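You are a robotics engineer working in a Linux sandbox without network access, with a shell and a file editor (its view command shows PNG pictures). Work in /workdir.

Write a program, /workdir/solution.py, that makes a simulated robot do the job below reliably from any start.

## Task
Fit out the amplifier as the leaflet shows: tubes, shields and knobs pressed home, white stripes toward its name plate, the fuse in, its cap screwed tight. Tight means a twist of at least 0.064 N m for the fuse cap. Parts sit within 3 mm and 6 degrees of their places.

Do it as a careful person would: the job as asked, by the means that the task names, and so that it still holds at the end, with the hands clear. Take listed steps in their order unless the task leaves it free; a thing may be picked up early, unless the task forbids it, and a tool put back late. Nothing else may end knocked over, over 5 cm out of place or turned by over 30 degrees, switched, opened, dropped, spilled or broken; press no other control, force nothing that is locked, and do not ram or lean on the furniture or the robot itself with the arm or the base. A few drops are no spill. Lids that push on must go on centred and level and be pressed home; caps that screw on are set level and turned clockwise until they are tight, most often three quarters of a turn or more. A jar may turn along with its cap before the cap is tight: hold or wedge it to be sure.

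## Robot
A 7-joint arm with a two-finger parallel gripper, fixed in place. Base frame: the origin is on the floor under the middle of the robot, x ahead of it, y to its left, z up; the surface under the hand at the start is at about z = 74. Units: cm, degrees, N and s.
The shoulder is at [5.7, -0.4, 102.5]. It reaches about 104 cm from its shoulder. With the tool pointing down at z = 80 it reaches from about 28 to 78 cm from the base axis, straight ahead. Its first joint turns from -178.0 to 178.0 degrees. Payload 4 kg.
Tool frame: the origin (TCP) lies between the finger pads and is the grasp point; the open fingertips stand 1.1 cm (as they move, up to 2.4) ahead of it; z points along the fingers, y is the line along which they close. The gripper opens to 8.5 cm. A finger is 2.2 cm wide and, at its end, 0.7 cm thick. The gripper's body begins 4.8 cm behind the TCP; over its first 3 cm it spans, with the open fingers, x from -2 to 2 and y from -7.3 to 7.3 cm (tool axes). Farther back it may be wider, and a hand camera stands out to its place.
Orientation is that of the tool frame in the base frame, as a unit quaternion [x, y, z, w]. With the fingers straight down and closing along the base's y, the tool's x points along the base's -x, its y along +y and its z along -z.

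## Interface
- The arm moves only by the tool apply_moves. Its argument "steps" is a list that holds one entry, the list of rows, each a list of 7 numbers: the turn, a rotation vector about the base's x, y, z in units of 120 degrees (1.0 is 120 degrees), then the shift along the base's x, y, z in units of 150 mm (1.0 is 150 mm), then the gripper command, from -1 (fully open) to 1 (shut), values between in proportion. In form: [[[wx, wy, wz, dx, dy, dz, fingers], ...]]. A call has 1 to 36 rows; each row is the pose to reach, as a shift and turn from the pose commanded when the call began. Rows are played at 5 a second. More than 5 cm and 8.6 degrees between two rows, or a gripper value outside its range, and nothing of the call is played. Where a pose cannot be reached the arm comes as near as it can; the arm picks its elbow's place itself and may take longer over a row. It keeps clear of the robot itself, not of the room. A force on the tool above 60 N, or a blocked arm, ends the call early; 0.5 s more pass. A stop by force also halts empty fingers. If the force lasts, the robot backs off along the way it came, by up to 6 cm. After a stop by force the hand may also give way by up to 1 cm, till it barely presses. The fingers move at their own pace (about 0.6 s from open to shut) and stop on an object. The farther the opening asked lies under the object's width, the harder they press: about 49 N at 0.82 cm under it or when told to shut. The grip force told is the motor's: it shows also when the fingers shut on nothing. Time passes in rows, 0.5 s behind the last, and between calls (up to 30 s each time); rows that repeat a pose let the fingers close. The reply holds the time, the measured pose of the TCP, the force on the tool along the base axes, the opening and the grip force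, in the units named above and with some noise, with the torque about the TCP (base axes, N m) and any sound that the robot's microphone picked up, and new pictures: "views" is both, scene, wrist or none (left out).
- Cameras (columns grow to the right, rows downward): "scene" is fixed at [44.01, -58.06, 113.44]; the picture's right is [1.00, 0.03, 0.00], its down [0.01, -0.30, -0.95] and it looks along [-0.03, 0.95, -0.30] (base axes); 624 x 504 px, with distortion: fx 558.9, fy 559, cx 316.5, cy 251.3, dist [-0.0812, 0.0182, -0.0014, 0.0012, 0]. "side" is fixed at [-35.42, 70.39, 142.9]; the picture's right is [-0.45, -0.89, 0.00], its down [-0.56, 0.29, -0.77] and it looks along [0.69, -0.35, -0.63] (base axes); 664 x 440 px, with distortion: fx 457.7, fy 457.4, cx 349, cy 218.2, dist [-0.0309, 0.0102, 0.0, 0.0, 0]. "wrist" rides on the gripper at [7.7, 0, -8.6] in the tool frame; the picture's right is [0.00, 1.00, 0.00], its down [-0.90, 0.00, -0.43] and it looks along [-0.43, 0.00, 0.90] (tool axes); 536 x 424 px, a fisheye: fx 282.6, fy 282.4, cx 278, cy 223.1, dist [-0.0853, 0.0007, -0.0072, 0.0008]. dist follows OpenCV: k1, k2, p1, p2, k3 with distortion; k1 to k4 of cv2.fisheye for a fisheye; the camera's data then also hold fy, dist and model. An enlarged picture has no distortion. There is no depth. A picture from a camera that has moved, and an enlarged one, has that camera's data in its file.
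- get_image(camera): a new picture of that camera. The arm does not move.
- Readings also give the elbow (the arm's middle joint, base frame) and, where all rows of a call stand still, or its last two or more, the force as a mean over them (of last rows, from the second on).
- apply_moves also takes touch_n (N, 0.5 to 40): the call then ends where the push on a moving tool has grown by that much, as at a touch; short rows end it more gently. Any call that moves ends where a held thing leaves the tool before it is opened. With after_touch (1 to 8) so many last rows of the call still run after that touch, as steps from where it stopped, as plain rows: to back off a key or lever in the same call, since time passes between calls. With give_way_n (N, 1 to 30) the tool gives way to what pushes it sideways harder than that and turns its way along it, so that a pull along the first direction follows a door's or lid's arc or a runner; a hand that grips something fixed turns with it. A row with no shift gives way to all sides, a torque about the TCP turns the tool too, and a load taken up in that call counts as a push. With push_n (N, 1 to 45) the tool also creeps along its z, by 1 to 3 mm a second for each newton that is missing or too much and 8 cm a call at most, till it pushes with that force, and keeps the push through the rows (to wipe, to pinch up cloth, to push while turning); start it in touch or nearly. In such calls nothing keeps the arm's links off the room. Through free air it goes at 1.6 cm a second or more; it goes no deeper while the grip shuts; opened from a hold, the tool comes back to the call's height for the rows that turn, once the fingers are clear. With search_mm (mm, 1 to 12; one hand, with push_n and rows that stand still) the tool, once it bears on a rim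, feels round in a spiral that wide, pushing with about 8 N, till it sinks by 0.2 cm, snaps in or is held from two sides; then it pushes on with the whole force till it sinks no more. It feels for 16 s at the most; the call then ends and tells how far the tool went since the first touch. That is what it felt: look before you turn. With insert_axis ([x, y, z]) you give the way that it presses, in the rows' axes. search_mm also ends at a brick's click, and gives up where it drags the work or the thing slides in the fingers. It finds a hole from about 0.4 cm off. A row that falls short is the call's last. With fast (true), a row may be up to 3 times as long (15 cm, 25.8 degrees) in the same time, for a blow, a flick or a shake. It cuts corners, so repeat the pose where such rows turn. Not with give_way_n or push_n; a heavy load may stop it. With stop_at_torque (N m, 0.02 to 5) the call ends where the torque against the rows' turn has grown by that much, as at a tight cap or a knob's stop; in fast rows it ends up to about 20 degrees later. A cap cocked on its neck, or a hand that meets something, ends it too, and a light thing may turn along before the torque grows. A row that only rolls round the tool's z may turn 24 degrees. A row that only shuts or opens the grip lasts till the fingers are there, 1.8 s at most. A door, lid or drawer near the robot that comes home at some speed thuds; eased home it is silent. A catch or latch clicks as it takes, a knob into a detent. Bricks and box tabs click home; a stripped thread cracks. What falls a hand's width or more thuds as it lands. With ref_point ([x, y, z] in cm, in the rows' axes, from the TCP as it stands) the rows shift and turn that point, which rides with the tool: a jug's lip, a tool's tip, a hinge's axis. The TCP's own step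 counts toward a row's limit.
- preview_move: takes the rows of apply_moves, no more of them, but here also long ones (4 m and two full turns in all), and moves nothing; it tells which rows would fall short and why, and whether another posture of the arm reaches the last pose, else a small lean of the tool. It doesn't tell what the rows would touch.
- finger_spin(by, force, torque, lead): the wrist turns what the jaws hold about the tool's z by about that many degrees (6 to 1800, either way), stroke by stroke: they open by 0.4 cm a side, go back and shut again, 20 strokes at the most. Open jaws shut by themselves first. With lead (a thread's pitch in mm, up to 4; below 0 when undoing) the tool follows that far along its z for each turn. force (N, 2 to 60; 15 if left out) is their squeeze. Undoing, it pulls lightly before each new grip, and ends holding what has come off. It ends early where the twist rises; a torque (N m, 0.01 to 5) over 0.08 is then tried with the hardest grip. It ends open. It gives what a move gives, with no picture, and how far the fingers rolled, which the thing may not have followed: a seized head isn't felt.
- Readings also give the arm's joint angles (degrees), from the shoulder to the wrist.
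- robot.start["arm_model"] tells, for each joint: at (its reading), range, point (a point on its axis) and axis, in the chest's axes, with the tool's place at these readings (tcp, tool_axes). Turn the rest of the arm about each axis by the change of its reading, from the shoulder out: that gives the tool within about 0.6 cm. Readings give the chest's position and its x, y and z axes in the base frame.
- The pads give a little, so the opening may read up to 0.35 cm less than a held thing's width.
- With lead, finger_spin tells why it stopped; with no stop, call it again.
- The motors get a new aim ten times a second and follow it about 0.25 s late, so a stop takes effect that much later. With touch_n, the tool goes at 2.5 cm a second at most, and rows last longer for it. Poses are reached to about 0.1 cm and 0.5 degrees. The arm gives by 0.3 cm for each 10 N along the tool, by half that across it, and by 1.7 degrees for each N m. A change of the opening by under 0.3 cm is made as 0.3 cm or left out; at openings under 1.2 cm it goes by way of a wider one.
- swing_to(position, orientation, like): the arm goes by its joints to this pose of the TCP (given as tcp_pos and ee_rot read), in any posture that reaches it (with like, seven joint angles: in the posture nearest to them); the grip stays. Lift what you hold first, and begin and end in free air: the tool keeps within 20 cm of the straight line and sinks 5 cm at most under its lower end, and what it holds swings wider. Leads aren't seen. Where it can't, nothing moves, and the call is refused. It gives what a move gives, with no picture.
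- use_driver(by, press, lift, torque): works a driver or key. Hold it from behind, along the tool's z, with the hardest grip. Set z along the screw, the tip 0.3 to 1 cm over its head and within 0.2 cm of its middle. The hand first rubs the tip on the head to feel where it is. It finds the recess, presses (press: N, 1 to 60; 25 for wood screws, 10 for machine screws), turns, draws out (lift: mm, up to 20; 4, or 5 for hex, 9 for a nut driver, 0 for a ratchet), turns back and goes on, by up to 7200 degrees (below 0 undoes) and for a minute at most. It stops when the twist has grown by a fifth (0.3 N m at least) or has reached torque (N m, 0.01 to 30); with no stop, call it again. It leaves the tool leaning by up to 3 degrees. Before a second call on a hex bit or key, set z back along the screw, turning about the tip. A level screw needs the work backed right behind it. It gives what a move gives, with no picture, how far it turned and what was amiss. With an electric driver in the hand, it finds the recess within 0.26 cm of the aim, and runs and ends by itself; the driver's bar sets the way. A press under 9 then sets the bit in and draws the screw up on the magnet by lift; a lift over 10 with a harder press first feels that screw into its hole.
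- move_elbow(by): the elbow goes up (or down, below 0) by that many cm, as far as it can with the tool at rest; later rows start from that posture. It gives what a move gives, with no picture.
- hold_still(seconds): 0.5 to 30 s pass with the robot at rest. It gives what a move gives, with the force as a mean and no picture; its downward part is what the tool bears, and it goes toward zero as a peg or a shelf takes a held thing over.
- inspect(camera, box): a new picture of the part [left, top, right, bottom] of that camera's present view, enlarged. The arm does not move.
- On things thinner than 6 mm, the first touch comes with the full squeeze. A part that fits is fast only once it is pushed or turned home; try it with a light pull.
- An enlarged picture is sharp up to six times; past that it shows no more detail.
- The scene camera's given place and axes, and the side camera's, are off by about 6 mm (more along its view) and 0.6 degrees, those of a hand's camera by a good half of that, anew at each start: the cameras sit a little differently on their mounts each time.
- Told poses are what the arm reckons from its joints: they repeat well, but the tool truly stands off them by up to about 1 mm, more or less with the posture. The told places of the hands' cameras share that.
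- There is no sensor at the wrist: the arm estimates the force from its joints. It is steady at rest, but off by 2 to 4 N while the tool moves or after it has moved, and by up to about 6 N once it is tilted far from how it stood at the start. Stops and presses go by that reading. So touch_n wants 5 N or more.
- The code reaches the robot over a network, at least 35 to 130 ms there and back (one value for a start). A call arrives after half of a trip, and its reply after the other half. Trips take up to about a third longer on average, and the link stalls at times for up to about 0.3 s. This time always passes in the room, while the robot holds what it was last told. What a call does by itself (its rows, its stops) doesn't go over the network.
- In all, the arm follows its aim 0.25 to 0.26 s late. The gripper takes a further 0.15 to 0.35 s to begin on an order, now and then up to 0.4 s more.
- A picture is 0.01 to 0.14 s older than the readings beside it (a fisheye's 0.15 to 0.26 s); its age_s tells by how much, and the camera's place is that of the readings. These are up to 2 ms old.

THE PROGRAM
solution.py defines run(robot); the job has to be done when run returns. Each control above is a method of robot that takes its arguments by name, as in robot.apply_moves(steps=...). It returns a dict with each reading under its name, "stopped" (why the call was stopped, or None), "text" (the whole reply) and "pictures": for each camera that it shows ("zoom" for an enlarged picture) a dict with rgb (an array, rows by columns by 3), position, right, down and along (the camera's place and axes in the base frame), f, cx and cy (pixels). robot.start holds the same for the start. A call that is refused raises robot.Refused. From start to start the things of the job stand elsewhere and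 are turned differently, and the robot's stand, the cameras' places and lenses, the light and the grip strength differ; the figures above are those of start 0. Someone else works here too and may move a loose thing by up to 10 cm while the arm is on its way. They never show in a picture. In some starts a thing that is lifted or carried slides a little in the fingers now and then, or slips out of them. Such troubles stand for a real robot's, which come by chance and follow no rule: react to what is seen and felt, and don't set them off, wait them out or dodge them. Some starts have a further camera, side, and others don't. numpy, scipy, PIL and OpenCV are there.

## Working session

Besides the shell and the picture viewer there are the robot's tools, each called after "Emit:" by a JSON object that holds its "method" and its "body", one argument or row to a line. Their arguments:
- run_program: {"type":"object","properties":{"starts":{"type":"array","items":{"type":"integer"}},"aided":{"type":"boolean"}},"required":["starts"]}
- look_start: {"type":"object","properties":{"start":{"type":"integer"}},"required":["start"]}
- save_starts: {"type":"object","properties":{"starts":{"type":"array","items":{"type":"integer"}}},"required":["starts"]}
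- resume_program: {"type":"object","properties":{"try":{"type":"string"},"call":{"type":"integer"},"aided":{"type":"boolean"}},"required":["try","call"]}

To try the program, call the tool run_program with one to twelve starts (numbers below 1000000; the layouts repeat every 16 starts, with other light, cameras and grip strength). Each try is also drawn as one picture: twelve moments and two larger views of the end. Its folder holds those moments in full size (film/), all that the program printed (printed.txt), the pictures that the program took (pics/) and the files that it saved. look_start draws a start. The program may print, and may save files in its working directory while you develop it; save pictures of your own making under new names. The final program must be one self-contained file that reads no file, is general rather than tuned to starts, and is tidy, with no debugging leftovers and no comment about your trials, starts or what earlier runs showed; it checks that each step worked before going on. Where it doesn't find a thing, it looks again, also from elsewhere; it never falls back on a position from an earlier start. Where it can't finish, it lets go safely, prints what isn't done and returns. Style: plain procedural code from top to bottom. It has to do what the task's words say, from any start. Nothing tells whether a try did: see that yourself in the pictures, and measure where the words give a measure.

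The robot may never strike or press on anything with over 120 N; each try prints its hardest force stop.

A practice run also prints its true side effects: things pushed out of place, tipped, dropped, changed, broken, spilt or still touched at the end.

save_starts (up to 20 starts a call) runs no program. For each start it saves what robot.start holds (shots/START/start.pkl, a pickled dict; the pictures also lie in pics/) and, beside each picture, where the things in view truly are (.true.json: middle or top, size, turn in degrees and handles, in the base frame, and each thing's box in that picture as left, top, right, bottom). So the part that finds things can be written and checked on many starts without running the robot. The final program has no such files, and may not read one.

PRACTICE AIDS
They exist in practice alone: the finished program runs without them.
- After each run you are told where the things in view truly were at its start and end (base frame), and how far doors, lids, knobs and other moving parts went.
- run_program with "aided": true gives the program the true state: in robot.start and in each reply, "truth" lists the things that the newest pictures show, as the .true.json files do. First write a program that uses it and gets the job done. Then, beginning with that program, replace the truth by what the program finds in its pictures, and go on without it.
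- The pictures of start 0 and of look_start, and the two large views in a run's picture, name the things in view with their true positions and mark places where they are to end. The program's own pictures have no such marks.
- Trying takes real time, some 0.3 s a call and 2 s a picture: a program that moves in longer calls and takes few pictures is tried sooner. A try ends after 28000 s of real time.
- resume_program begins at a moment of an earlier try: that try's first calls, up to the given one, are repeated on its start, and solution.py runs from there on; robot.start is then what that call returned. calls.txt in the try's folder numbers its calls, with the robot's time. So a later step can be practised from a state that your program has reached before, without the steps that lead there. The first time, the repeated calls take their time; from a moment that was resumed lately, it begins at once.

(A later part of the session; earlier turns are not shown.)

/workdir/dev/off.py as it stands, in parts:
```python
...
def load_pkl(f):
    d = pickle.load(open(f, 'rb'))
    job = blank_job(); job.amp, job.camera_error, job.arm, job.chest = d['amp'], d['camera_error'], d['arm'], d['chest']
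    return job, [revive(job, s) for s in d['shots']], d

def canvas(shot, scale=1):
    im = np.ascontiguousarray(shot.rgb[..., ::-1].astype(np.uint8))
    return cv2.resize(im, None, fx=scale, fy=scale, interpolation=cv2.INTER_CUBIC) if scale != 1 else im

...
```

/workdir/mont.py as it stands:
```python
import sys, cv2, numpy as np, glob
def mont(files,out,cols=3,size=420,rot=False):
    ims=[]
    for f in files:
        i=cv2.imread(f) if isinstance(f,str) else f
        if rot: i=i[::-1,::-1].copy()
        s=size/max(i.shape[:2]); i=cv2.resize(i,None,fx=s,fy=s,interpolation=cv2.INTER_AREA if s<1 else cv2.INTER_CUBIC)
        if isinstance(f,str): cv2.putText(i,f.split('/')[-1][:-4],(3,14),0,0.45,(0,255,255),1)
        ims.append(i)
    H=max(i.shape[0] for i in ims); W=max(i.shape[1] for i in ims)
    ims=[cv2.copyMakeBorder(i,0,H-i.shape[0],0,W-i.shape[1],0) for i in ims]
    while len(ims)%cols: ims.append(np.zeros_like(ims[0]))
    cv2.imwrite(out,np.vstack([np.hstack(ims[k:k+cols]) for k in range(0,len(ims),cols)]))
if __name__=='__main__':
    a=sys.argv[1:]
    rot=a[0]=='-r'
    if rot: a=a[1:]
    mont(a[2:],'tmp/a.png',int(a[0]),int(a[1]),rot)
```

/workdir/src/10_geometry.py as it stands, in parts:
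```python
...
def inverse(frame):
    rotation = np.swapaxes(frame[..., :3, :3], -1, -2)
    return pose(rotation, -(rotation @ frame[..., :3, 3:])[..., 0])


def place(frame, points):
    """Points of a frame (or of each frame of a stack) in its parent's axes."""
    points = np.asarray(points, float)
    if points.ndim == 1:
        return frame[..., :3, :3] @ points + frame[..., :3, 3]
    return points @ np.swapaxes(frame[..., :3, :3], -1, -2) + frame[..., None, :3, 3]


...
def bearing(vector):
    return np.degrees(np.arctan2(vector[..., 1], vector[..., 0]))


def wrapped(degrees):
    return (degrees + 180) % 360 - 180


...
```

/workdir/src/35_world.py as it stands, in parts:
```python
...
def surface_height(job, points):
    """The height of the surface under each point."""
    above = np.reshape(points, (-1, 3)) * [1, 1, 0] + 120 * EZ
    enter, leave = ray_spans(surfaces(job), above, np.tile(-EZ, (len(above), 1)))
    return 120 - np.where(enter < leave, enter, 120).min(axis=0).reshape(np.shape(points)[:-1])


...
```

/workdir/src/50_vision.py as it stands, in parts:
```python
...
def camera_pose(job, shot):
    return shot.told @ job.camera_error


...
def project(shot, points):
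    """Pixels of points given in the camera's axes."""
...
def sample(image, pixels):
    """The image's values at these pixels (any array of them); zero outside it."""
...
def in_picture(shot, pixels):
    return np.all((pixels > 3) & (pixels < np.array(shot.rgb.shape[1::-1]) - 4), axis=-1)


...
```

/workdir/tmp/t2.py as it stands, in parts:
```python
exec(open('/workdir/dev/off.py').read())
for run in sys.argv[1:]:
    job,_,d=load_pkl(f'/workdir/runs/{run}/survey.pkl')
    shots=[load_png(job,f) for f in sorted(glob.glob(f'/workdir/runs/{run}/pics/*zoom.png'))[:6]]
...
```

Emit:
{"method": "run_program", "body": {
  "starts": [4,5,6,7,8,9,10,11,12,13,14,15],
  "aided": true
}}

```text
start 4: the program ran to its end; ended at 173 s after 126 calls; force stops 0; side effects: none; picture: runs/010_start4/film.png
truly, at the start (base frame, cm): glass fuse middle [47.0, 15.2, 76.8], turned -45.0 degrees; rectifier tube middle [4.5, 76.5, 75.6], turned 121.0 degrees; black power tube middle [-9.5, 69.2, 75.6], turned 138.0 degrees; black power tube middle [13.1, 70.4, 80.6], turned -45.0 degrees; small glass tube middle [7.4, 54.8, 78.7], turned -45.0 degrees; tube shield middle [45.7, 22.7, 76.6], turned -44.0 degrees; small glass tube middle [12.7, 60.1, 78.7], turned -45.0 degrees; tube shield middle [36.8, 16.6, 76.6], turned 14.0 degrees; small glass tube middle [18.0, 65.4, 78.7], turned -45.0 degrees; tube shield middle [42.4, 58.0, 75.4], turned -108.0 degrees; control knob middle [28.8, 20.8, 75.1], turned 112.0 degrees; control knob middle [47.4, 47.5, 74.9], turned -157.0 degrees; fuse cap middle [53.4, 23.1, 76.3], turned 9.0 degrees; amplifier chassis middle [30.1, 42.8, 81.2], turned -45.0 degrees; amplifier board middle [30.1, 42.8, 75.3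], turned -45.0 degrees
truly, at the end (base frame, cm): glass fuse middle [47.0, 15.2, 76.8], turned -45.0 degrees; rectifier tube middle [4.5, 76.5, 75.6], turned 121.0 degrees; black power tube middle [-9.5, 69.2, 75.6], turned 138.0 degrees; black power tube middle [13.1, 70.4, 80.6], turned -45.0 degrees; small glass tube middle [7.4, 54.8, 78.7], turned -45.0 degrees; tube shield middle [45.7, 22.7, 76.6], turned -44.0 degrees; small glass tube middle [12.7, 60.1, 78.7], turned -45.0 degrees; tube shield middle [36.8, 16.6, 76.6], turned 14.0 degrees; small glass tube middle [18.0, 65.4, 78.7], turned -45.0 degrees; tube shield middle [42.4, 58.0, 75.4], turned -108.0 degrees; control knob middle [28.8, 20.8, 75.1], turned 112.0 degrees; control knob middle [47.4, 47.5, 74.9], turned -157.0 degrees; fuse cap middle [53.4, 23.1, 76.3], turned 9.0 degrees; vinyl record middle [-55.4, 69.6, 88.1], turned -25.0 degrees
gap [ 0.028 -0.029 -0.008] [0.039 0.044 0.013]

start 5: the program ran to its end; ended at 197 s after 137 calls; force stops 0; side effects: none; picture: runs/010_start5/film.png
truly, at the start (base frame, cm): glass fuse middle [44.0, -22.5, 76.8], turned -90.0 degrees; rectifier tube middle [58.2, 49.6, 75.6], turned 89.0 degrees; black power tube middle [37.8, 25.6, 76.8], turned -164.0 degrees; black power tube middle [59.0, 40.5, 80.6], turned -90.0 degrees; small glass tube middle [44.0, 33.5, 78.7], turned -90.0 degrees; tube shield middle [51.3, -16.5, 76.6], turned -54.0 degrees; small glass tube middle [51.5, 33.5, 78.7], turned -90.0 degrees; tube shield middle [38.3, -15.2, 76.6], turned 121.0 degrees; small glass tube middle [59.0, 33.5, 78.7], turned -90.0 degrees; tube shield middle [64.1, -12.3, 76.6], turned 21.0 degrees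; control knob middle [42.0, -29.7, 75.1], turned -8.0 degrees; control knob middle [64.1, -22.0, 76.1], turned 10.0 degrees; fuse cap middle [39.5, -22.6, 76.3], turned -123.0 degrees; amplifier chassis middle [51.5, 9.0, 81.2], turned -90.0 degrees; amplifier board middle [51.5, 9.0, 75.3], turned -90.0 degrees
truly, at the end (base frame, cm): glass fuse middle [44.0, -22.5, 76.8], turned -90.0 degrees; rectifier tube middle [58.2, 49.6, 75.6], turned 89.0 degrees; black power tube middle [37.8, 25.6, 76.8], turned -164.0 degrees; black power tube middle [59.0, 40.5, 80.6], turned -90.0 degrees; small glass tube middle [44.0, 33.5, 78.7], turned -90.0 degrees; tube shield middle [51.3, -16.5, 76.6], turned -54.0 degrees; small glass tube middle [51.5, 33.5, 78.7], turned -90.0 degrees; tube shield middle [38.3, -15.2, 76.6], turned 121.0 degrees; small glass tube middle [59.0, 33.5, 78.7], turned -90.0 degrees; tube shield middle [64.1, -12.3, 76.6], turned 21.0 degrees; control knob middle [42.0, -29.7, 75.1], turned -8.0 degrees; control knob middle [64.1, -22.0, 76.1], turned 10.0 degrees; fuse cap middle [39.5, -22.6, 76.3], turned -123.0 degrees; amplifier board middle [51.5, 9.0, 75.3], turned -90.0 degrees; amplifier chassis middle [51.5, 9.0, 81.2], turned -90.0 degrees; brown diffuser block middle [66.5, 52.9, 51.2], turned -88.0 degrees
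gap [ 0.04  -0.035 -0.006] [0.025 0.059 0.026]

start 6: the program ran to its end; ended at 169 s after 124 calls; force stops 0; side effects: none; picture: runs/010_start6/film.png
truly, at the start (base frame, cm): glass fuse middle [34.0, -32.5, 76.8], turned -90.0 degrees; rectifier tube middle [46.2, 44.6, 75.6], turned -93.0 degrees; black power tube middle [27.8, 19.4, 76.8], turned 88.0 degrees; black power tube middle [49.0, 30.5, 80.6], turned -90.0 degrees; small glass tube middle [34.0, 23.5, 78.7], turned -90.0 degrees; tube shield middle [30.8, -21.5, 76.6], turned 141.0 degrees; small glass tube middle [41.5, 23.5, 78.7], turned -90.0 degrees; tube shield middle [27.8, -34.2, 76.6], turned 132.0 degrees; small glass tube middle [49.0, 23.5, 78.7], turned -90.0 degrees; tube shield middle [58.4, -28.8, 75.4], turned -33.0 degrees; control knob middle [45.0, -36.6, 76.1], turned 127.0 degrees; control knob middle [57.0, -20.5, 74.9], turned -96.0 degrees; fuse cap middle [44.3, -21.0, 76.3], turned 15.0 degrees; amplifier chassis middle [41.5, -1.0, 81.2], turned -90.0 degrees; amplifier board middle [41.5, -1.0, 75.3], turned -90.0 degrees; amplifier leaflet middle [72.6, 2.2, 87.3], turned -84.0 degrees
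truly, at the end (base frame, cm): glass fuse middle [34.0, -32.5, 76.8], turned -90.0 degrees; rectifier tube middle [46.2, 44.6, 75.6], turned -93.0 degrees; black power tube middle [27.8, 19.4, 76.8], turned 88.0 degrees; black power tube middle [49.0, 30.5, 80.6], turned -90.0 degrees; small glass tube middle [34.0, 23.5, 78.7], turned -90.0 degrees; tube shield middle [30.8, -21.5, 76.6], turned 141.0 degrees; small glass tube middle [41.5, 23.5, 78.7], turned -90.0 degrees; tube shield middle [27.8, -34.2, 76.6], turned 132.0 degrees; small glass tube middle [49.0, 23.5, 78.7], turned -90.0 degrees; tube shield middle [58.4, -28.8, 75.4], turned -33.0 degrees; control knob middle [45.0, -36.6, 76.1], turned 127.0 degrees; control knob middle [57.0, -20.5, 74.9], turned -96.0 degrees; fuse cap middle [44.3, -21.0, 76.3], turned 15.0 degrees; amplifier board middle [41.5, -1.0, 75.3], turned -90.0 degrees
gap [-0.029 -0.033  0.021] [0.037 0.044 0.019]

start 7: the program ran to its end; ended at 187 s after 130 calls; force stops 0; side effects: none; picture: runs/010_start7/film.png
truly, at the start (base frame, cm): glass fuse middle [4.6, -57.6, 76.8], turned -135.0 degrees; rectifier tube middle [65.9, -19.3, 75.6], turned -159.0 degrees; black power tube middle [57.9, 4.3, 75.6], turned -123.0 degrees; black power tube middle [59.8, -23.7, 80.6], turned -135.0 degrees; small glass tube middle [44.2, -18.0, 78.7], turned -135.0 degrees; tube shield middle [13.6, -39.7, 76.6], turned -24.0 degrees; small glass tube middle [49.5, -23.3, 78.7], turned -135.0 degrees; tube shield middle [14.4, -54.4, 76.6], turned 102.0 degrees; small glass tube middle [54.8, -28.6, 78.7], turned -135.0 degrees; tube shield middle [33.4, -59.1, 76.6], turned 27.0 degrees; control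 knob middle [1.4, -53.2, 76.1], turned 38.0 degrees; control knob middle [22.4, -76.3, 74.9], turned -114.0 degrees; fuse cap middle [2.1, -46.1, 75.5], turned 139.0 degrees; amplifier chassis middle [32.2, -40.7, 81.2], turned -135.0 degrees; amplifier board middle [32.2, -40.7, 75.3], turned -135.0 degrees
truly, at the end (base frame, cm): glass fuse middle [4.6, -57.6, 76.8], turned -135.0 degrees; rectifier tube middle [65.9, -19.3, 75.6], turned -159.0 degrees; black power tube middle [57.9, 4.3, 75.6], turned -123.0 degrees; black power tube middle [59.8, -23.7, 80.6], turned -135.0 degrees; small glass tube middle [44.2, -18.0, 78.7], turned -135.0 degrees; tube shield middle [13.6, -39.7, 76.6], turned -24.0 degrees; small glass tube middle [49.5, -23.3, 78.7], turned -135.0 degrees; tube shield middle [14.4, -54.4, 76.6], turned 102.0 degrees; small glass tube middle [54.8, -28.6, 78.7], turned -135.0 degrees; tube shield middle [33.4, -59.1, 76.6], turned 27.0 degrees; control knob middle [1.4, -53.2, 76.1], turned 38.0 degrees; control knob middle [22.4, -76.3, 74.9], turned -114.0 degrees; fuse cap middle [2.1, -46.1, 75.5], turned 139.0 degrees; vinyl record middle [59.0, 44.8, 88.1], turned -115.0 degrees
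gap [-0.063  0.048 -0.009] [0.059 0.06  0.02 ]

start 8: the program ran to its end; ended at 200 s after 133 calls; force stops 0; side effects: none; picture: runs/010_start8/film.png
truly, at the start (base frame, cm): rectifier tube middle [5.3, 74.4, 75.6], turned 14.0 degrees; black power tube middle [-0.4, 53.8, 76.8], turned 37.0 degrees; black power tube middle [13.1, 70.4, 80.6], turned -45.0 degrees; small glass tube middle [7.4, 54.8, 78.7], turned -45.0 degrees; tube shield middle [33.9, 19.8, 76.6], turned -29.0 degrees; small glass tube middle [12.7, 60.1, 78.7], turned -45.0 degrees; tube shield middle [38.6, 17.8, 76.6], turned -137.0 degrees; small glass tube middle [18.0, 65.4, 78.7], turned -45.0 degrees; tube shield middle [41.0, 59.9, 75.4], turned 107.0 degrees; control knob middle [47.3, 10.4, 76.1], turned 60.0 degrees; control knob middle [58.2, 31.6, 76.1], turned -19.0 degrees; fuse cap middle [39.6, 8.2, 75.1], turned -140.0 degrees
truly, at the end (base frame, cm): rectifier tube middle [5.3, 74.4, 75.6], turned 14.0 degrees; black power tube middle [-0.4, 53.8, 76.8], turned 37.0 degrees; black power tube middle [13.1, 70.4, 80.6], turned -45.0 degrees; small glass tube middle [7.4, 54.8, 78.7], turned -45.0 degrees; tube shield middle [33.9, 19.8, 76.6], turned -29.0 degrees; small glass tube middle [12.7, 60.1, 78.7], turned -45.0 degrees; tube shield middle [38.6, 17.8, 76.6], turned -137.0 degrees; small glass tube middle [18.0, 65.4, 78.7], turned -45.0 degrees; tube shield middle [41.0, 59.9, 75.4], turned 107.0 degrees; control knob middle [47.3, 10.4, 76.1], turned 60.0 degrees; control knob middle [58.2, 31.6, 76.1], turned -19.0 degrees; fuse cap middle [39.6, 8.2, 75.1], turned -140.0 degrees; amplifier board middle [30.0, 42.8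, 75.3], turned -45.0 degrees; amplifier chassis middle [30.0, 42.8, 81.2], turned -45.0 degrees
gap [ 0.037 -0.042 -0.005] [0.045 0.044 0.028]

start 9: the program ran to its end; ended at 188 s after 138 calls; force stops 0; side effects: none; picture: runs/010_start9/film.png
truly, at the start (base frame, cm): glass fuse middle [39.0, -32.5, 76.8], turned -90.0 degrees; rectifier tube middle [53.1, 38.2, 75.6], turned -86.0 degrees; black power tube middle [33.6, 24.7, 76.8], turned -177.0 degrees; black power tube middle [54.0, 30.5, 80.6], turned -90.0 degrees; small glass tube middle [39.0, 23.5, 78.7], turned -90.0 degrees; tube shield middle [33.0, 3.8, 76.6], turned -17.0 degrees; small glass tube middle [46.5, 23.5, 78.7], turned -90.0 degrees; tube shield middle [36.9, -22.4, 76.6], turned -168.0 degrees; small glass tube middle [54.0, 23.5, 78.7], turned -90.0 degrees; tube shield middle [64.5, -10.1, 75.4], turned -126.0 degrees; control knob middle [43.8, -31.5, 76.1], turned -134.0 degrees; control knob middle [54.1, -28.8, 76.1], turned 104.0 degrees; fuse cap middle [29.7, -30.9, 75.5], turned 178.0 degrees; amplifier chassis middle [46.5, -1.0, 81.2], turned -90.0 degrees; amplifier board middle [46.5, -1.0, 75.3], turned -90.0 degrees
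truly, at the end (base frame, cm): glass fuse middle [39.0, -32.5, 76.8], turned -90.0 degrees; rectifier tube middle [53.1, 38.2, 75.6], turned -86.0 degrees; black power tube middle [33.6, 24.7, 76.8], turned -177.0 degrees; black power tube middle [54.0, 30.5, 80.6], turned -90.0 degrees; small glass tube middle [39.0, 23.5, 78.7], turned -90.0 degrees; tube shield middle [32.8, 3.9, 76.6], turned -21.0 degrees; small glass tube middle [46.5, 23.5, 78.7], turned -90.0 degrees; tube shield middle [36.9, -22.4, 76.6], turned -168.0 degrees; small glass tube middle [54.0, 23.5, 78.7], turned -90.0 degrees; tube shield middle [64.5, -10.1, 75.4], turned -126.0 degrees; control knob middle [43.8, -31.5, 76.1], turned -134.0 degrees; control knob middle [54.1, -28.8, 76.1], turned 104.0 degrees; fuse cap middle [29.7, -30.9, 75.5], turned 178.0 degrees; amplifier board middle [46.5, -1.0, 75.3], turned -90.0 degrees; amplifier chassis middle [46.5, -1.0, 81.2], turned -90.0 degrees
gap [0.027 0.05  0.004] [0.041 0.037 0.019]

start 10: the program ran to its end; ended at 181 s after 134 calls; force stops 0; side effects: none; picture: runs/010_start10/film.png
truly, at the start (base frame, cm): rectifier tube middle [17.1, 71.4, 75.6], turned -4.0 degrees; black power tube middle [18.3, 45.5, 76.8], turned 137.0 degrees; black power tube middle [23.7, 66.8, 80.6], turned -45.0 degrees; small glass tube middle [18.0, 51.3, 78.7], turned -45.0 degrees; tube shield middle [63.2, 6.4, 76.0], turned -157.0 degrees; small glass tube middle [23.3, 56.6, 78.7], turned -45.0 degrees; tube shield middle [66.5, 15.4, 76.6], turned 95.0 degrees; small glass tube middle [28.6, 61.9, 78.7], turned -45.0 degrees; tube shield middle [50.9, 54.0, 75.4], turned -95.0 degrees; control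 knob middle [60.2, 13.4, 76.1], turned -138.0 degrees; control knob middle [58.7, 39.3, 76.1], turned -50.0 degrees; fuse cap middle [47.4, 15.9, 76.4], turned 131.0 degrees; amplifier chassis middle [40.6, 39.3, 81.2], turned -45.0 degrees; amplifier board middle [40.6, 39.3, 75.3], turned -45.0 degrees; amplifier leaflet middle [62.6, 61.2, 87.3], turned -39.0 degrees
truly, at the end (base frame, cm): glass fuse middle [57.6, 11.7, 76.8], turned -45.0 degrees; rectifier tube middle [17.1, 71.4, 75.6], turned -4.0 degrees; black power tube middle [18.3, 45.5, 76.8], turned 137.0 degrees; black power tube middle [23.7, 66.8, 80.6], turned -45.0 degrees; small glass tube middle [18.0, 51.3, 78.7], turned -45.0 degrees; tube shield middle [63.2, 6.4, 76.0], turned -157.0 degrees; small glass tube middle [23.3, 56.6, 78.7], turned -45.0 degrees; tube shield middle [66.5, 15.4, 76.6], turned 95.0 degrees; small glass tube middle [28.6, 61.9, 78.7], turned -45.0 degrees; tube shield middle [50.9, 54.0, 75.4], turned -95.0 degrees; control knob middle [60.2, 13.4, 76.1], turned -138.0 degrees; control knob middle [58.7, 39.3, 76.1], turned -50.0 degrees; fuse cap middle [47.4, 15.9, 76.4], turned 131.0 degrees; amplifier board middle [40.6, 39.3, 75.3], turned -45.0 degrees; amplifier chassis middle [40.6, 39.3, 81.2], turned -45.0 degrees
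gap [ 0.004 -0.031  0.002] [0.036 0.03  0.016]

start 11: the program ran to its end; ended at 181 s after 133 calls; force stops 0; side effects: none; picture: runs/010_start11/film.png
truly, at the start (base frame, cm): glass fuse middle [39.0, -27.5, 76.8], turned -90.0 degrees; rectifier tube middle [46.7, 43.8, 75.6], turned -74.0 degrees; black power tube middle [33.0, 30.8, 76.8], turned 0.0 degrees; black power tube middle [54.0, 35.5, 80.6], turned -90.0 degrees; small glass tube middle [39.0, 28.5, 78.7], turned -90.0 degrees; tube shield middle [32.7, -12.7, 76.6], turned 146.0 degrees; small glass tube middle [46.5, 28.5, 78.7], turned -90.0 degrees; tube shield middle [48.0, -22.1, 76.6], turned -62.0 degrees; small glass tube middle [54.0, 28.5, 78.7], turned -90.0 degrees; tube shield middle [55.7, -17.0, 76.6], turned 153.0 degrees; control knob middle [38.0, -31.4, 76.1], turned -100.0 degrees; control knob middle [65.5, -20.5, 74.9], turned -73.0 degrees; fuse cap middle [48.9, -31.7, 76.3], turned -81.0 degrees; orange t-shirt middle [65.6, -48.5, 77.6], its own corners (two of the hem, then the upper outer ends) [[66.0, -56.4, 74.5], [65.2, -49.2, 74.5], [75.4, -43.6, 74.5], [57.9, -54.0, 74.5]], the middle of its top edge [67.8, -40.1, 74.9], 20% lying open; shirt basket middle [66.5, -48.8, 78.5], turned 0.0 degrees
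truly, at the end (base frame, cm): glass fuse middle [39.0, -27.5, 76.8], turned -90.0 degrees; rectifier tube middle [46.7, 43.8, 75.6], turned -74.0 degrees; black power tube middle [33.0, 30.8, 76.8], turned 0.0 degrees; black power tube middle [54.0, 35.5, 80.6], turned -90.0 degrees; small glass tube middle [39.0, 28.5, 78.7], turned -90.0 degrees; tube shield middle [32.7, -12.7, 76.6], turned 146.0 degrees; small glass tube middle [46.5, 28.5, 78.7], turned -90.0 degrees; tube shield middle [48.0, -22.1, 76.6], turned -62.0 degrees; small glass tube middle [54.0, 28.5, 78.7], turned -90.0 degrees; tube shield middle [55.7, -17.0, 76.6], turned 153.0 degrees; control knob middle [38.0, -31.4, 76.1], turned -100.0 degrees; control knob middle [65.5, -20.5, 74.9], turned -73.0 degrees; fuse cap middle [48.9, -31.7, 76.3], turned -81.0 degrees; amplifier board middle [46.5, 4.0, 75.3], turned -90.0 degrees; amplifier chassis middle [46.5, 4.0, 81.2], turned -90.0 degrees
gap [-0.036 -0.052  0.   ] [0.052 0.029 0.015]

start 12: the program ran to its end; ended at 191 s after 136 calls; force stops 0; side effects: none; picture: runs/010_start12/film.png
truly, at the start (base frame, cm): glass fuse middle [39.0, -22.5, 76.8], turned -90.0 degrees; rectifier tube middle [49.6, 48.4, 75.6], turned 60.0 degrees; black power tube middle [33.1, 36.9, 76.8], turned 11.0 degrees; black power tube middle [54.0, 40.5, 80.6], turned -90.0 degrees; small glass tube middle [39.0, 33.5, 78.7], turned -90.0 degrees; tube shield middle [33.4, -16.7, 76.6], turned 177.0 degrees; small glass tube middle [46.5, 33.5, 78.7], turned -90.0 degrees; tube shield middle [44.4, -23.4, 76.6], turned -19.0 degrees; small glass tube middle [54.0, 33.5, 78.7], turned -90.0 degrees; tube shield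 middle [64.1, -16.4, 75.4], turned 2.0 degrees; control knob middle [41.0, -16.6, 76.1], turned 175.0 degrees; control knob middle [62.6, 5.4, 74.9], turned -101.0 degrees; fuse cap middle [33.5, -25.6, 76.3], turned -29.0 degrees; orange t-shirt middle [65.6, -43.5, 77.6], its own corners (two of the hem, then the upper outer ends) [[66.0, -51.4, 74.5], [65.2, -44.2, 74.5], [75.4, -38.6, 74.5], [57.9, -49.0, 74.5]], the middle of its top edge [67.9, -35.1, 74.9], 20% lying open; shirt basket middle [66.5, -43.8, 78.5], turned 0.0 degrees; amplifier chassis middle [46.5, 9.0, 81.2], turned -90.0 degrees
truly, at the end (base frame, cm): glass fuse middle [39.0, -22.5, 76.8], turned -90.0 degrees; rectifier tube middle [49.6, 48.4, 75.6], turned 60.0 degrees; black power tube middle [33.1, 36.9, 76.8], turned 11.0 degrees; black power tube middle [54.0, 40.5, 80.6], turned -90.0 degrees; small glass tube middle [39.0, 33.5, 78.7], turned -90.0 degrees; tube shield middle [33.4, -16.7, 76.6], turned 177.0 degrees; small glass tube middle [46.5, 33.5, 78.7], turned -90.0 degrees; tube shield middle [44.4, -23.4, 76.6], turned -19.0 degrees; small glass tube middle [54.0, 33.5, 78.7], turned -90.0 degrees; tube shield middle [64.1, -16.4, 75.4], turned 2.0 degrees; control knob middle [41.0, -16.6, 76.1], turned 175.0 degrees; control knob middle [62.6, 5.4, 74.9], turned -101.0 degrees; fuse cap middle [33.5, -25.6, 76.3], turned -29.0 degrees; amplifier board middle [46.5, 9.0, 75.3], turned -90.0 degrees; amplifier chassis middle [46.5, 9.0, 81.2], turned -90.0 degrees; amplifier leaflet middle [79.5, 15.5, 87.3], turned -91.0 degrees
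gap [-0.008 -0.029 -0.003] [0.071 0.05  0.015]

start 13: the program ran to its end; ended at 173 s after 126 calls; force stops 0; side effects: none; picture: runs/010_start13/film.png
truly, at the start (base frame, cm): rectifier tube middle [18.6, 71.5, 75.6], turned 141.0 degrees; black power tube middle [10.3, 50.6, 76.8], turned -134.0 degrees; black power tube middle [23.7, 66.8, 80.6], turned -45.0 degrees; small glass tube middle [18.0, 51.3, 78.7], turned -45.0 degrees; tube shield middle [38.4, 22.8, 76.6], turned 83.0 degrees; small glass tube middle [23.3, 56.6, 78.7], turned -45.0 degrees; tube shield middle [31.3, 30.5, 76.6], turned 45.0 degrees; small glass tube middle [28.6, 61.9, 78.7], turned -45.0 degrees; tube shield middle [61.5, 45.1, 75.4], turned -134.0 degrees; control knob middle [49.1, 18.3, 76.1], turned 69.0 degrees; control knob middle [54.0, 47.8, 75.5], turned 44.0 degrees; fuse cap middle [67.4, -2.4, 75.2], turned 136.0 degrees; amplifier chassis middle [40.6, 39.3, 81.2], turned -45.0 degrees; amplifier board middle [40.6, 39.3, 75.3], turned -45.0 degrees
truly, at the end (base frame, cm): rectifier tube middle [18.6, 71.5, 75.6], turned 141.0 degrees; black power tube middle [10.3, 50.6, 76.8], turned -134.0 degrees; black power tube middle [23.7, 66.8, 80.6], turned -45.0 degrees; small glass tube middle [18.0, 51.3, 78.7], turned -45.0 degrees; tube shield middle [38.4, 22.8, 76.6], turned 83.0 degrees; small glass tube middle [23.3, 56.6, 78.7], turned -45.0 degrees; tube shield middle [31.3, 30.5, 76.6], turned 45.0 degrees; small glass tube middle [28.6, 61.9, 78.7], turned -45.0 degrees; tube shield middle [61.5, 45.1, 75.4], turned -134.0 degrees; control knob middle [49.1, 18.3, 76.1], turned 69.0 degrees; control knob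 middle [54.0, 47.8, 75.5], turned 44.0 degrees; fuse cap middle [67.4, -2.4, 75.2], turned 136.0 degrees; amplifier leaflet middle [53.9, 67.6, 87.3], turned -44.0 degrees; amplifier board middle [40.6, 39.3, 75.3], turned -45.0 degrees; amplifier chassis middle [40.6, 39.3, 81.2], turned -45.0 degrees; brown diffuser block middle [20.2, 80.9, 51.2], turned -43.0 degrees
gap [-0.008  0.033  0.055] [0.041 0.03  0.025]

start 14: the program ran to its end; ended at 181 s after 132 calls; force stops 0; side effects: none; picture: runs/010_start14/film.png
truly, at the start (base frame, cm): glass fuse middle [54.1, 15.2, 76.8], turned -45.0 degrees; rectifier tube middle [11.6, 80.5, 75.6], turned 157.0 degrees; black power tube middle [-4.8, 65.9, 75.6], turned -28.0 degrees; black power tube middle [20.1, 70.4, 80.6], turned -45.0 degrees; small glass tube middle [14.5, 54.8, 78.7], turned -45.0 degrees; tube shield middle [52.9, 10.3, 76.6], turned 25.0 degrees; small glass tube middle [19.8, 60.1, 78.7], turned -45.0 degrees; tube shield middle [56.7, 25.8, 76.6], turned 57.0 degrees; small glass tube middle [25.1, 65.4, 78.7], turned -45.0 degrees; tube shield middle [65.3, 33.2, 76.6], turned 22.0 degrees; control knob middle [36.3, 24.7, 76.1], turned -142.0 degrees; control knob middle [59.2, 40.3, 76.1], turned -30.0 degrees; fuse cap middle [48.0, 25.2, 76.3], turned -84.0 degrees
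truly, at the end (base frame, cm): glass fuse middle [54.1, 15.2, 76.8], turned -45.0 degrees; rectifier tube middle [11.6, 80.5, 75.6], turned 157.0 degrees; black power tube middle [-4.8, 65.9, 75.6], turned -28.0 degrees; black power tube middle [20.1, 70.4, 80.6], turned -45.0 degrees; small glass tube middle [14.5, 54.8, 78.7], turned -45.0 degrees; tube shield middle [52.9, 10.3, 76.6], turned 25.0 degrees; small glass tube middle [19.8, 60.1, 78.7], turned -45.0 degrees; tube shield middle [56.7, 25.8, 76.6], turned 57.0 degrees; small glass tube middle [25.1, 65.4, 78.7], turned -45.0 degrees; tube shield middle [65.3, 33.2, 76.6], turned 22.0 degrees; control knob middle [36.3, 24.7, 76.1], turned -142.0 degrees; control knob middle [59.2, 40.3, 76.1], turned -30.0 degrees; fuse cap middle [48.0, 25.2, 76.3], turned -84.0 degrees; vinyl record middle [-48.4, 69.6, 88.1], turned -25.0 degrees
gap [ 0.028 -0.052  0.002] [0.032 0.049 0.024]

start 15: the program ran to its end; ended at 174 s after 129 calls; force stops 0; side effects: none; picture: runs/010_start15/film.png
truly, at the start (base frame, cm): glass fuse middle [47.0, 15.2, 76.8], turned -45.0 degrees; rectifier tube middle [7.1, 77.6, 75.6], turned 111.0 degrees; black power tube middle [-5.6, 57.1, 76.5], turned 158.0 degrees; black power tube middle [13.1, 70.4, 80.6], turned -45.0 degrees; small glass tube middle [7.4, 54.8, 78.7], turned -45.0 degrees; tube shield middle [32.9, 21.0, 76.6], turned 101.0 degrees; small glass tube middle [12.7, 60.1, 78.7], turned -45.0 degrees; tube shield middle [36.9, 14.7, 76.4], turned -87.0 degrees; small glass tube middle [18.0, 65.4, 78.7], turned -45.0 degrees; tube shield middle [54.4, 32.9, 76.6], turned -143.0 degrees; control knob middle [42.8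, 19.0, 76.1], turned -61.0 degrees; control knob middle [62.6, 36.0, 74.9], turned -121.0 degrees; fuse cap middle [48.8, 7.9, 75.5], turned -35.0 degrees; amplifier chassis middle [30.0, 42.8, 81.2], turned -45.0 degrees; amplifier board middle [30.0, 42.8, 75.3], turned -45.0 degrees
truly, at the end (base frame, cm): glass fuse middle [47.0, 15.2, 76.8], turned -45.0 degrees; rectifier tube middle [7.1, 77.6, 75.6], turned 111.0 degrees; black power tube middle [-5.6, 57.1, 76.5], turned 158.0 degrees; black power tube middle [13.1, 70.4, 80.6], turned -45.0 degrees; small glass tube middle [7.4, 54.8, 78.7], turned -45.0 degrees; tube shield middle [32.9, 21.0, 76.6], turned 101.0 degrees; small glass tube middle [12.7, 60.1, 78.7], turned -45.0 degrees; tube shield middle [36.9, 14.7, 76.4], turned -87.0 degrees; small glass tube middle [18.0, 65.4, 78.7], turned -45.0 degrees; tube shield middle [54.4, 32.9, 76.6], turned -143.0 degrees; control knob middle [42.8, 19.0, 76.1], turned -61.0 degrees; control knob middle [62.6, 36.0, 74.9], turned -121.0 degrees; fuse cap middle [48.8, 7.9, 75.5], turned -35.0 degrees; amplifier board middle [30.0, 42.8, 75.3], turned -45.0 degrees; amplifier chassis middle [30.0, 42.8, 81.2], turned -45.0 degrees; amplifier leaflet middle [49.6, 69.0, 87.3], turned -31.0 degrees
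gap [-0.018  0.036  0.005] [0.045 0.023 0.013]
```

```bash
cd /workdir && cat > tmp/t3.py <<'EOF'
exec(open('/workdir/dev/off.py').read())
ims=[]
for run in [f'009_start{i}' for i in range(4)]+[f'010_start{i}' for i in range(4,16)]:
    job,shots,d=load_pkl(f'/workdir/runs/{run}/survey.pkl')
    sc=5; xs=np.arange(-64,64,1/sc); ys=np.arange(28,-28,-1/sc)
    P=np.stack(np.meshgrid(xs,ys),-1); P=np.dstack([P,np.zeros(P.shape[:2])]); W=place(job.amp,P.reshape(-1,3)); W[:,2]=surface_height(job,W)
    best=np.full(len(W),-1e9); out=np.zeros((len(W),3))
    for s in shots[:10]:
        c=camera_pose(job,s); u=project(s,place(inverse(c),W)); ok=in_picture(s,u)
        q=np.where(ok,-np.abs(u-268).max(1),-1e9); m=q>best; best[m]=q[m]; out[m]=sample(s.rgb,u[m])
    im=np.ascontiguousarray(out.reshape(len(ys),len(xs),3)[...,::-1].astype(np.uint8)); cv2.putText(im,run,(2,14),0,0.5,(0,255,255)); ims.append(im)
cv2.imwrite('/workdir/tmp/a.png',np.vstack([np.hstack((ims+[ims[0]*0]*2)[i:i+3]) for i in range(0,18,3)]))
EOF
python3 tmp/t3.py
```

```text
(no output)
```

View /workdir/tmp/a.png

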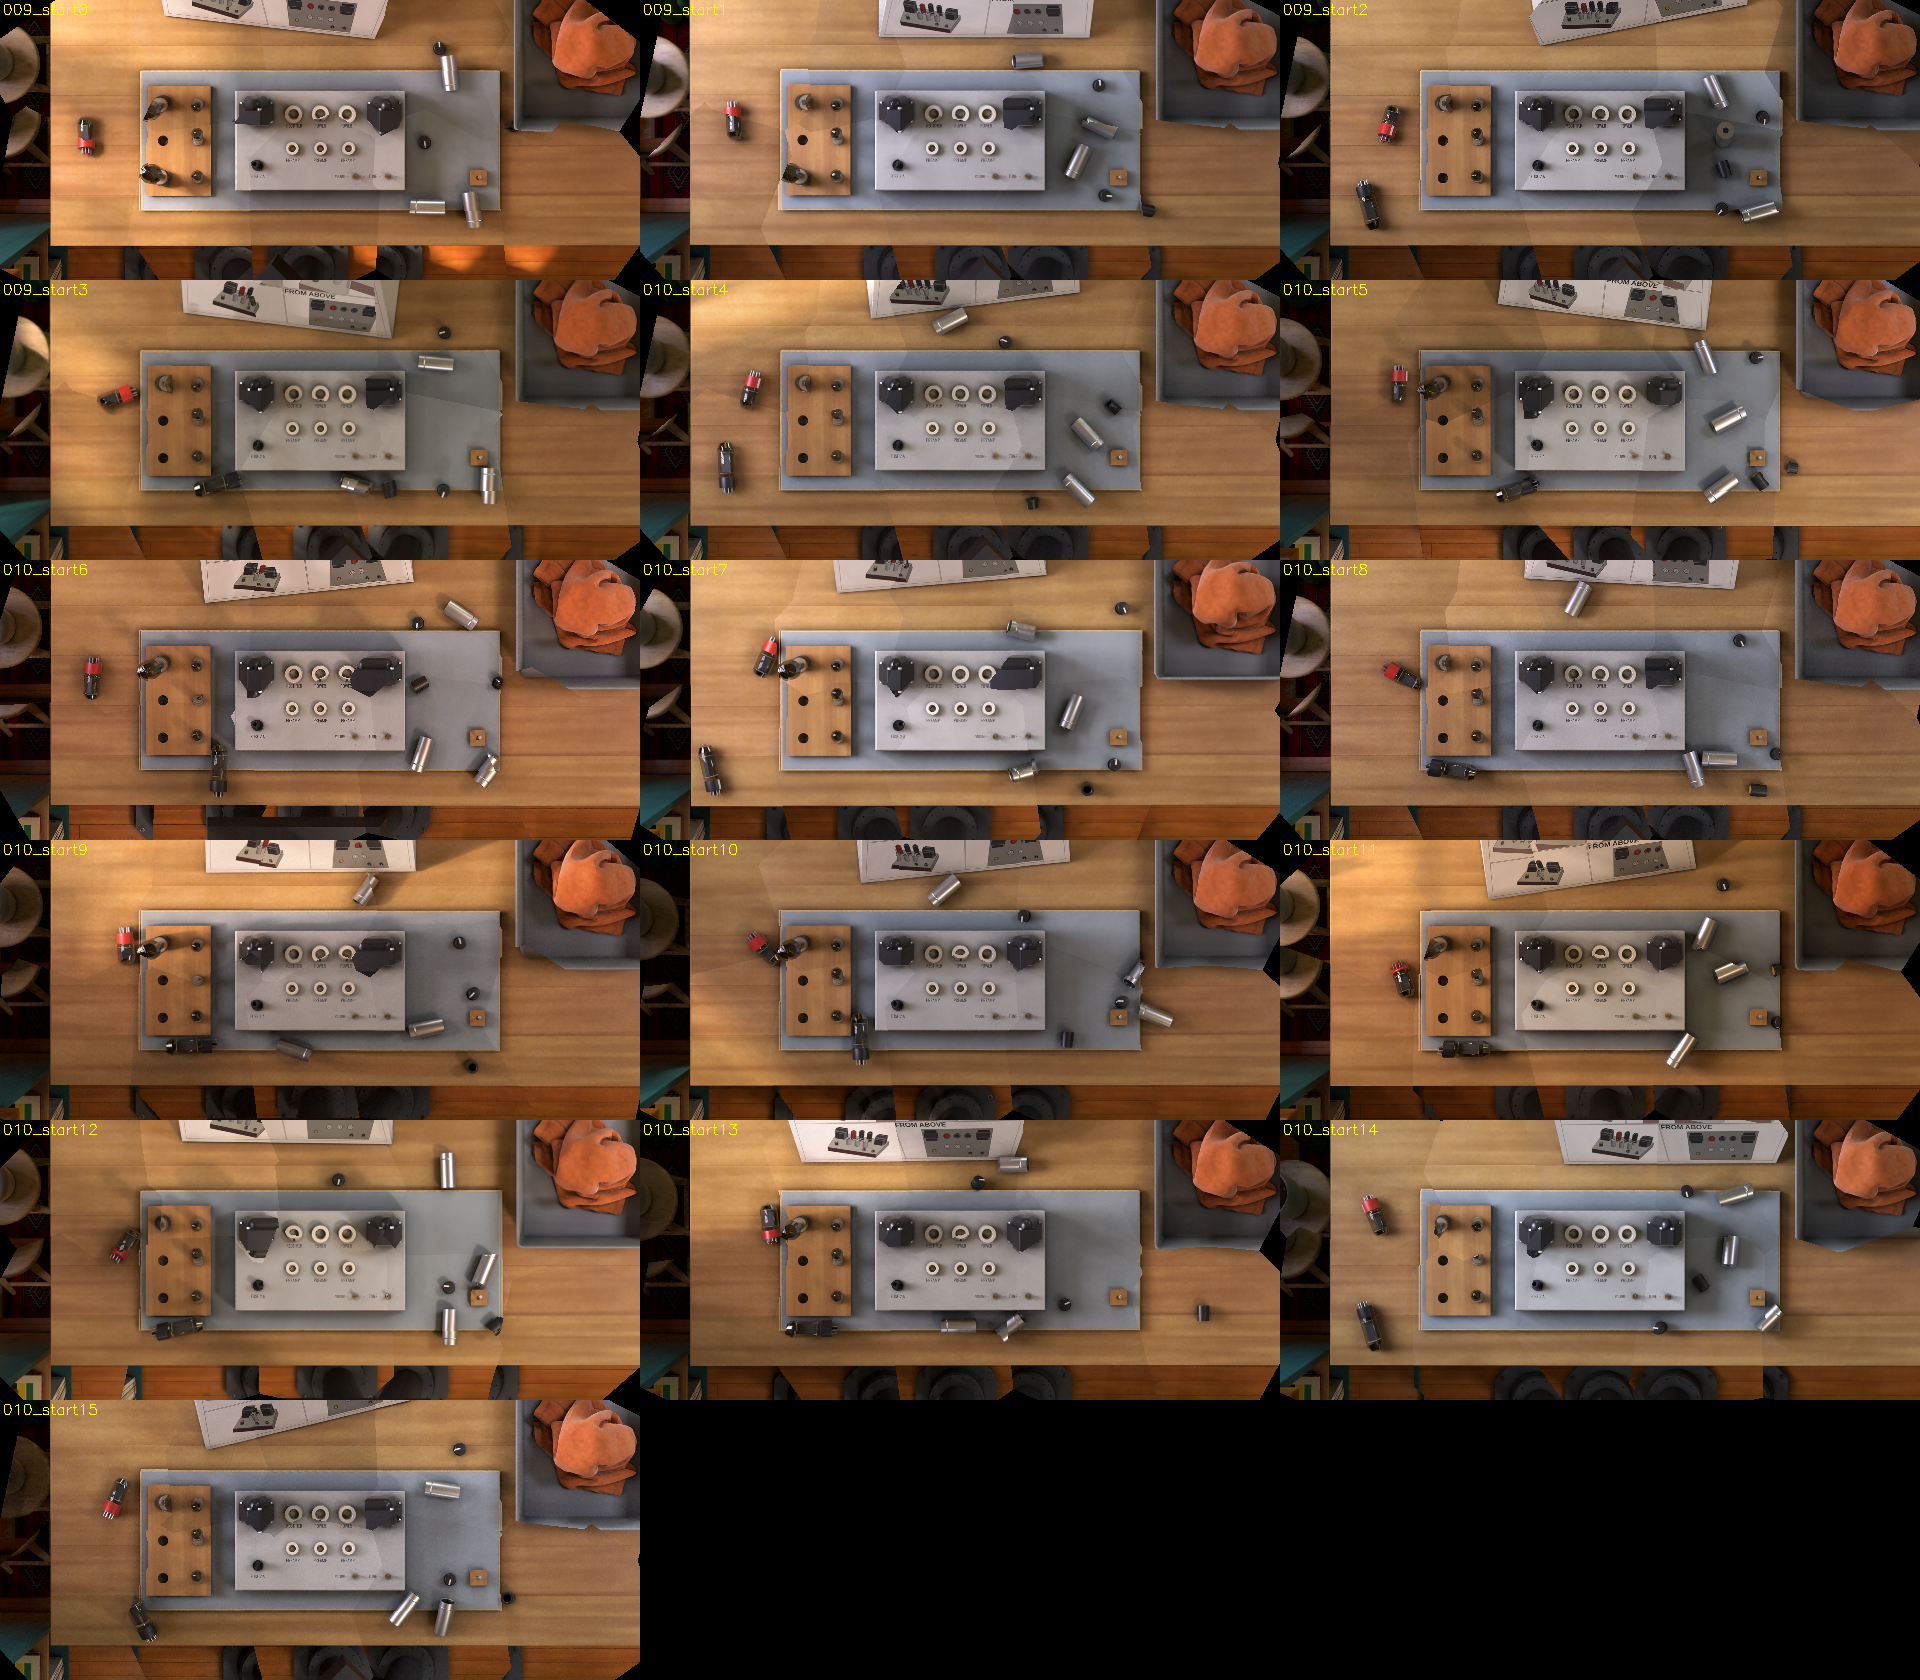

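```bash
cd /workdir && cat > tmp/t4.py <<'EOF'
exec(open('/workdir/dev/off.py').read())
ims=[]
for i in (4,6,10,12,13,15):
    job,shots,d=load_pkl(f'/workdir/runs/010_start{i}/survey.pkl')
    for t in d['truth'].values():
        if 'leaflet' in t['name'] or 'basket' in t['name']:
            print(i,t['name'],place(inverse(job.amp),t['centre']),round(wrapped(t['yaw']-bearing(job.amp[:3,0]))),t['size'],t.get('foot_top_z'))
    if i in (4,6,13): ims+=[canvas(shots[10]),canvas(shots[11])]
ims+=[cv2.imread(f) for f in sorted(glob.glob('/workdir/runs/010_start6/pics/*wrist.png'))[4:6]]
mont(ims,'/workdir/tmp/a.png',4,480,False)
EOF
python3 tmp/t4.py
```

```text
4 shirt basket [52.8  19.95 78.48] 90 [31.0, 25.0, 9.0] [74.0, 83.0]
4 amplifier leaflet [ 1.74 32.37 87.28] 7 [42.0, 19.3, 26.5] [74.0, 100.5]
6 amplifier leaflet [-3.2  31.19 87.29] 6 [42.0, 19.3, 26.5] [74.0, 100.5]
6 shirt basket [52.79 20.07 78.49] 90 [31.0, 25.0, 9.0] [74.0, 83.0]
10 amplifier leaflet [ 0.04 30.98 87.29] 6 [42.0, 19.3, 26.5] [74.0, 100.5]
10 shirt basket [52.8  19.99 78.49] 90 [31.0, 25.0, 9.0] [74.0, 83.0]
12 shirt basket [52.9 19.9 78.5] 90 [31.0, 25.0, 9.0] [74.0, 83.0]
12 amplifier leaflet [-6.4 32.9 87.3] -1 [42.0, 19.3, 26.5] [74.0, 100.5]
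13 shirt basket [52.62 20.02 78.56] 90 [31.0, 25.0, 9.0] [74.0, 83.0]
13 amplifier leaflet [-10.83  29.27  87.36] 1 [42.0, 19.3, 26.5] [74.0, 100.5]
15 shirt basket [52.73 19.89 78.46] 90 [31.0, 25.0, 9.0] [74.0, 83.0]
15 amplifier leaflet [-4.74 32.32 87.26] 14 [42.0, 19.3, 26.5] [74.0, 100.5]
```

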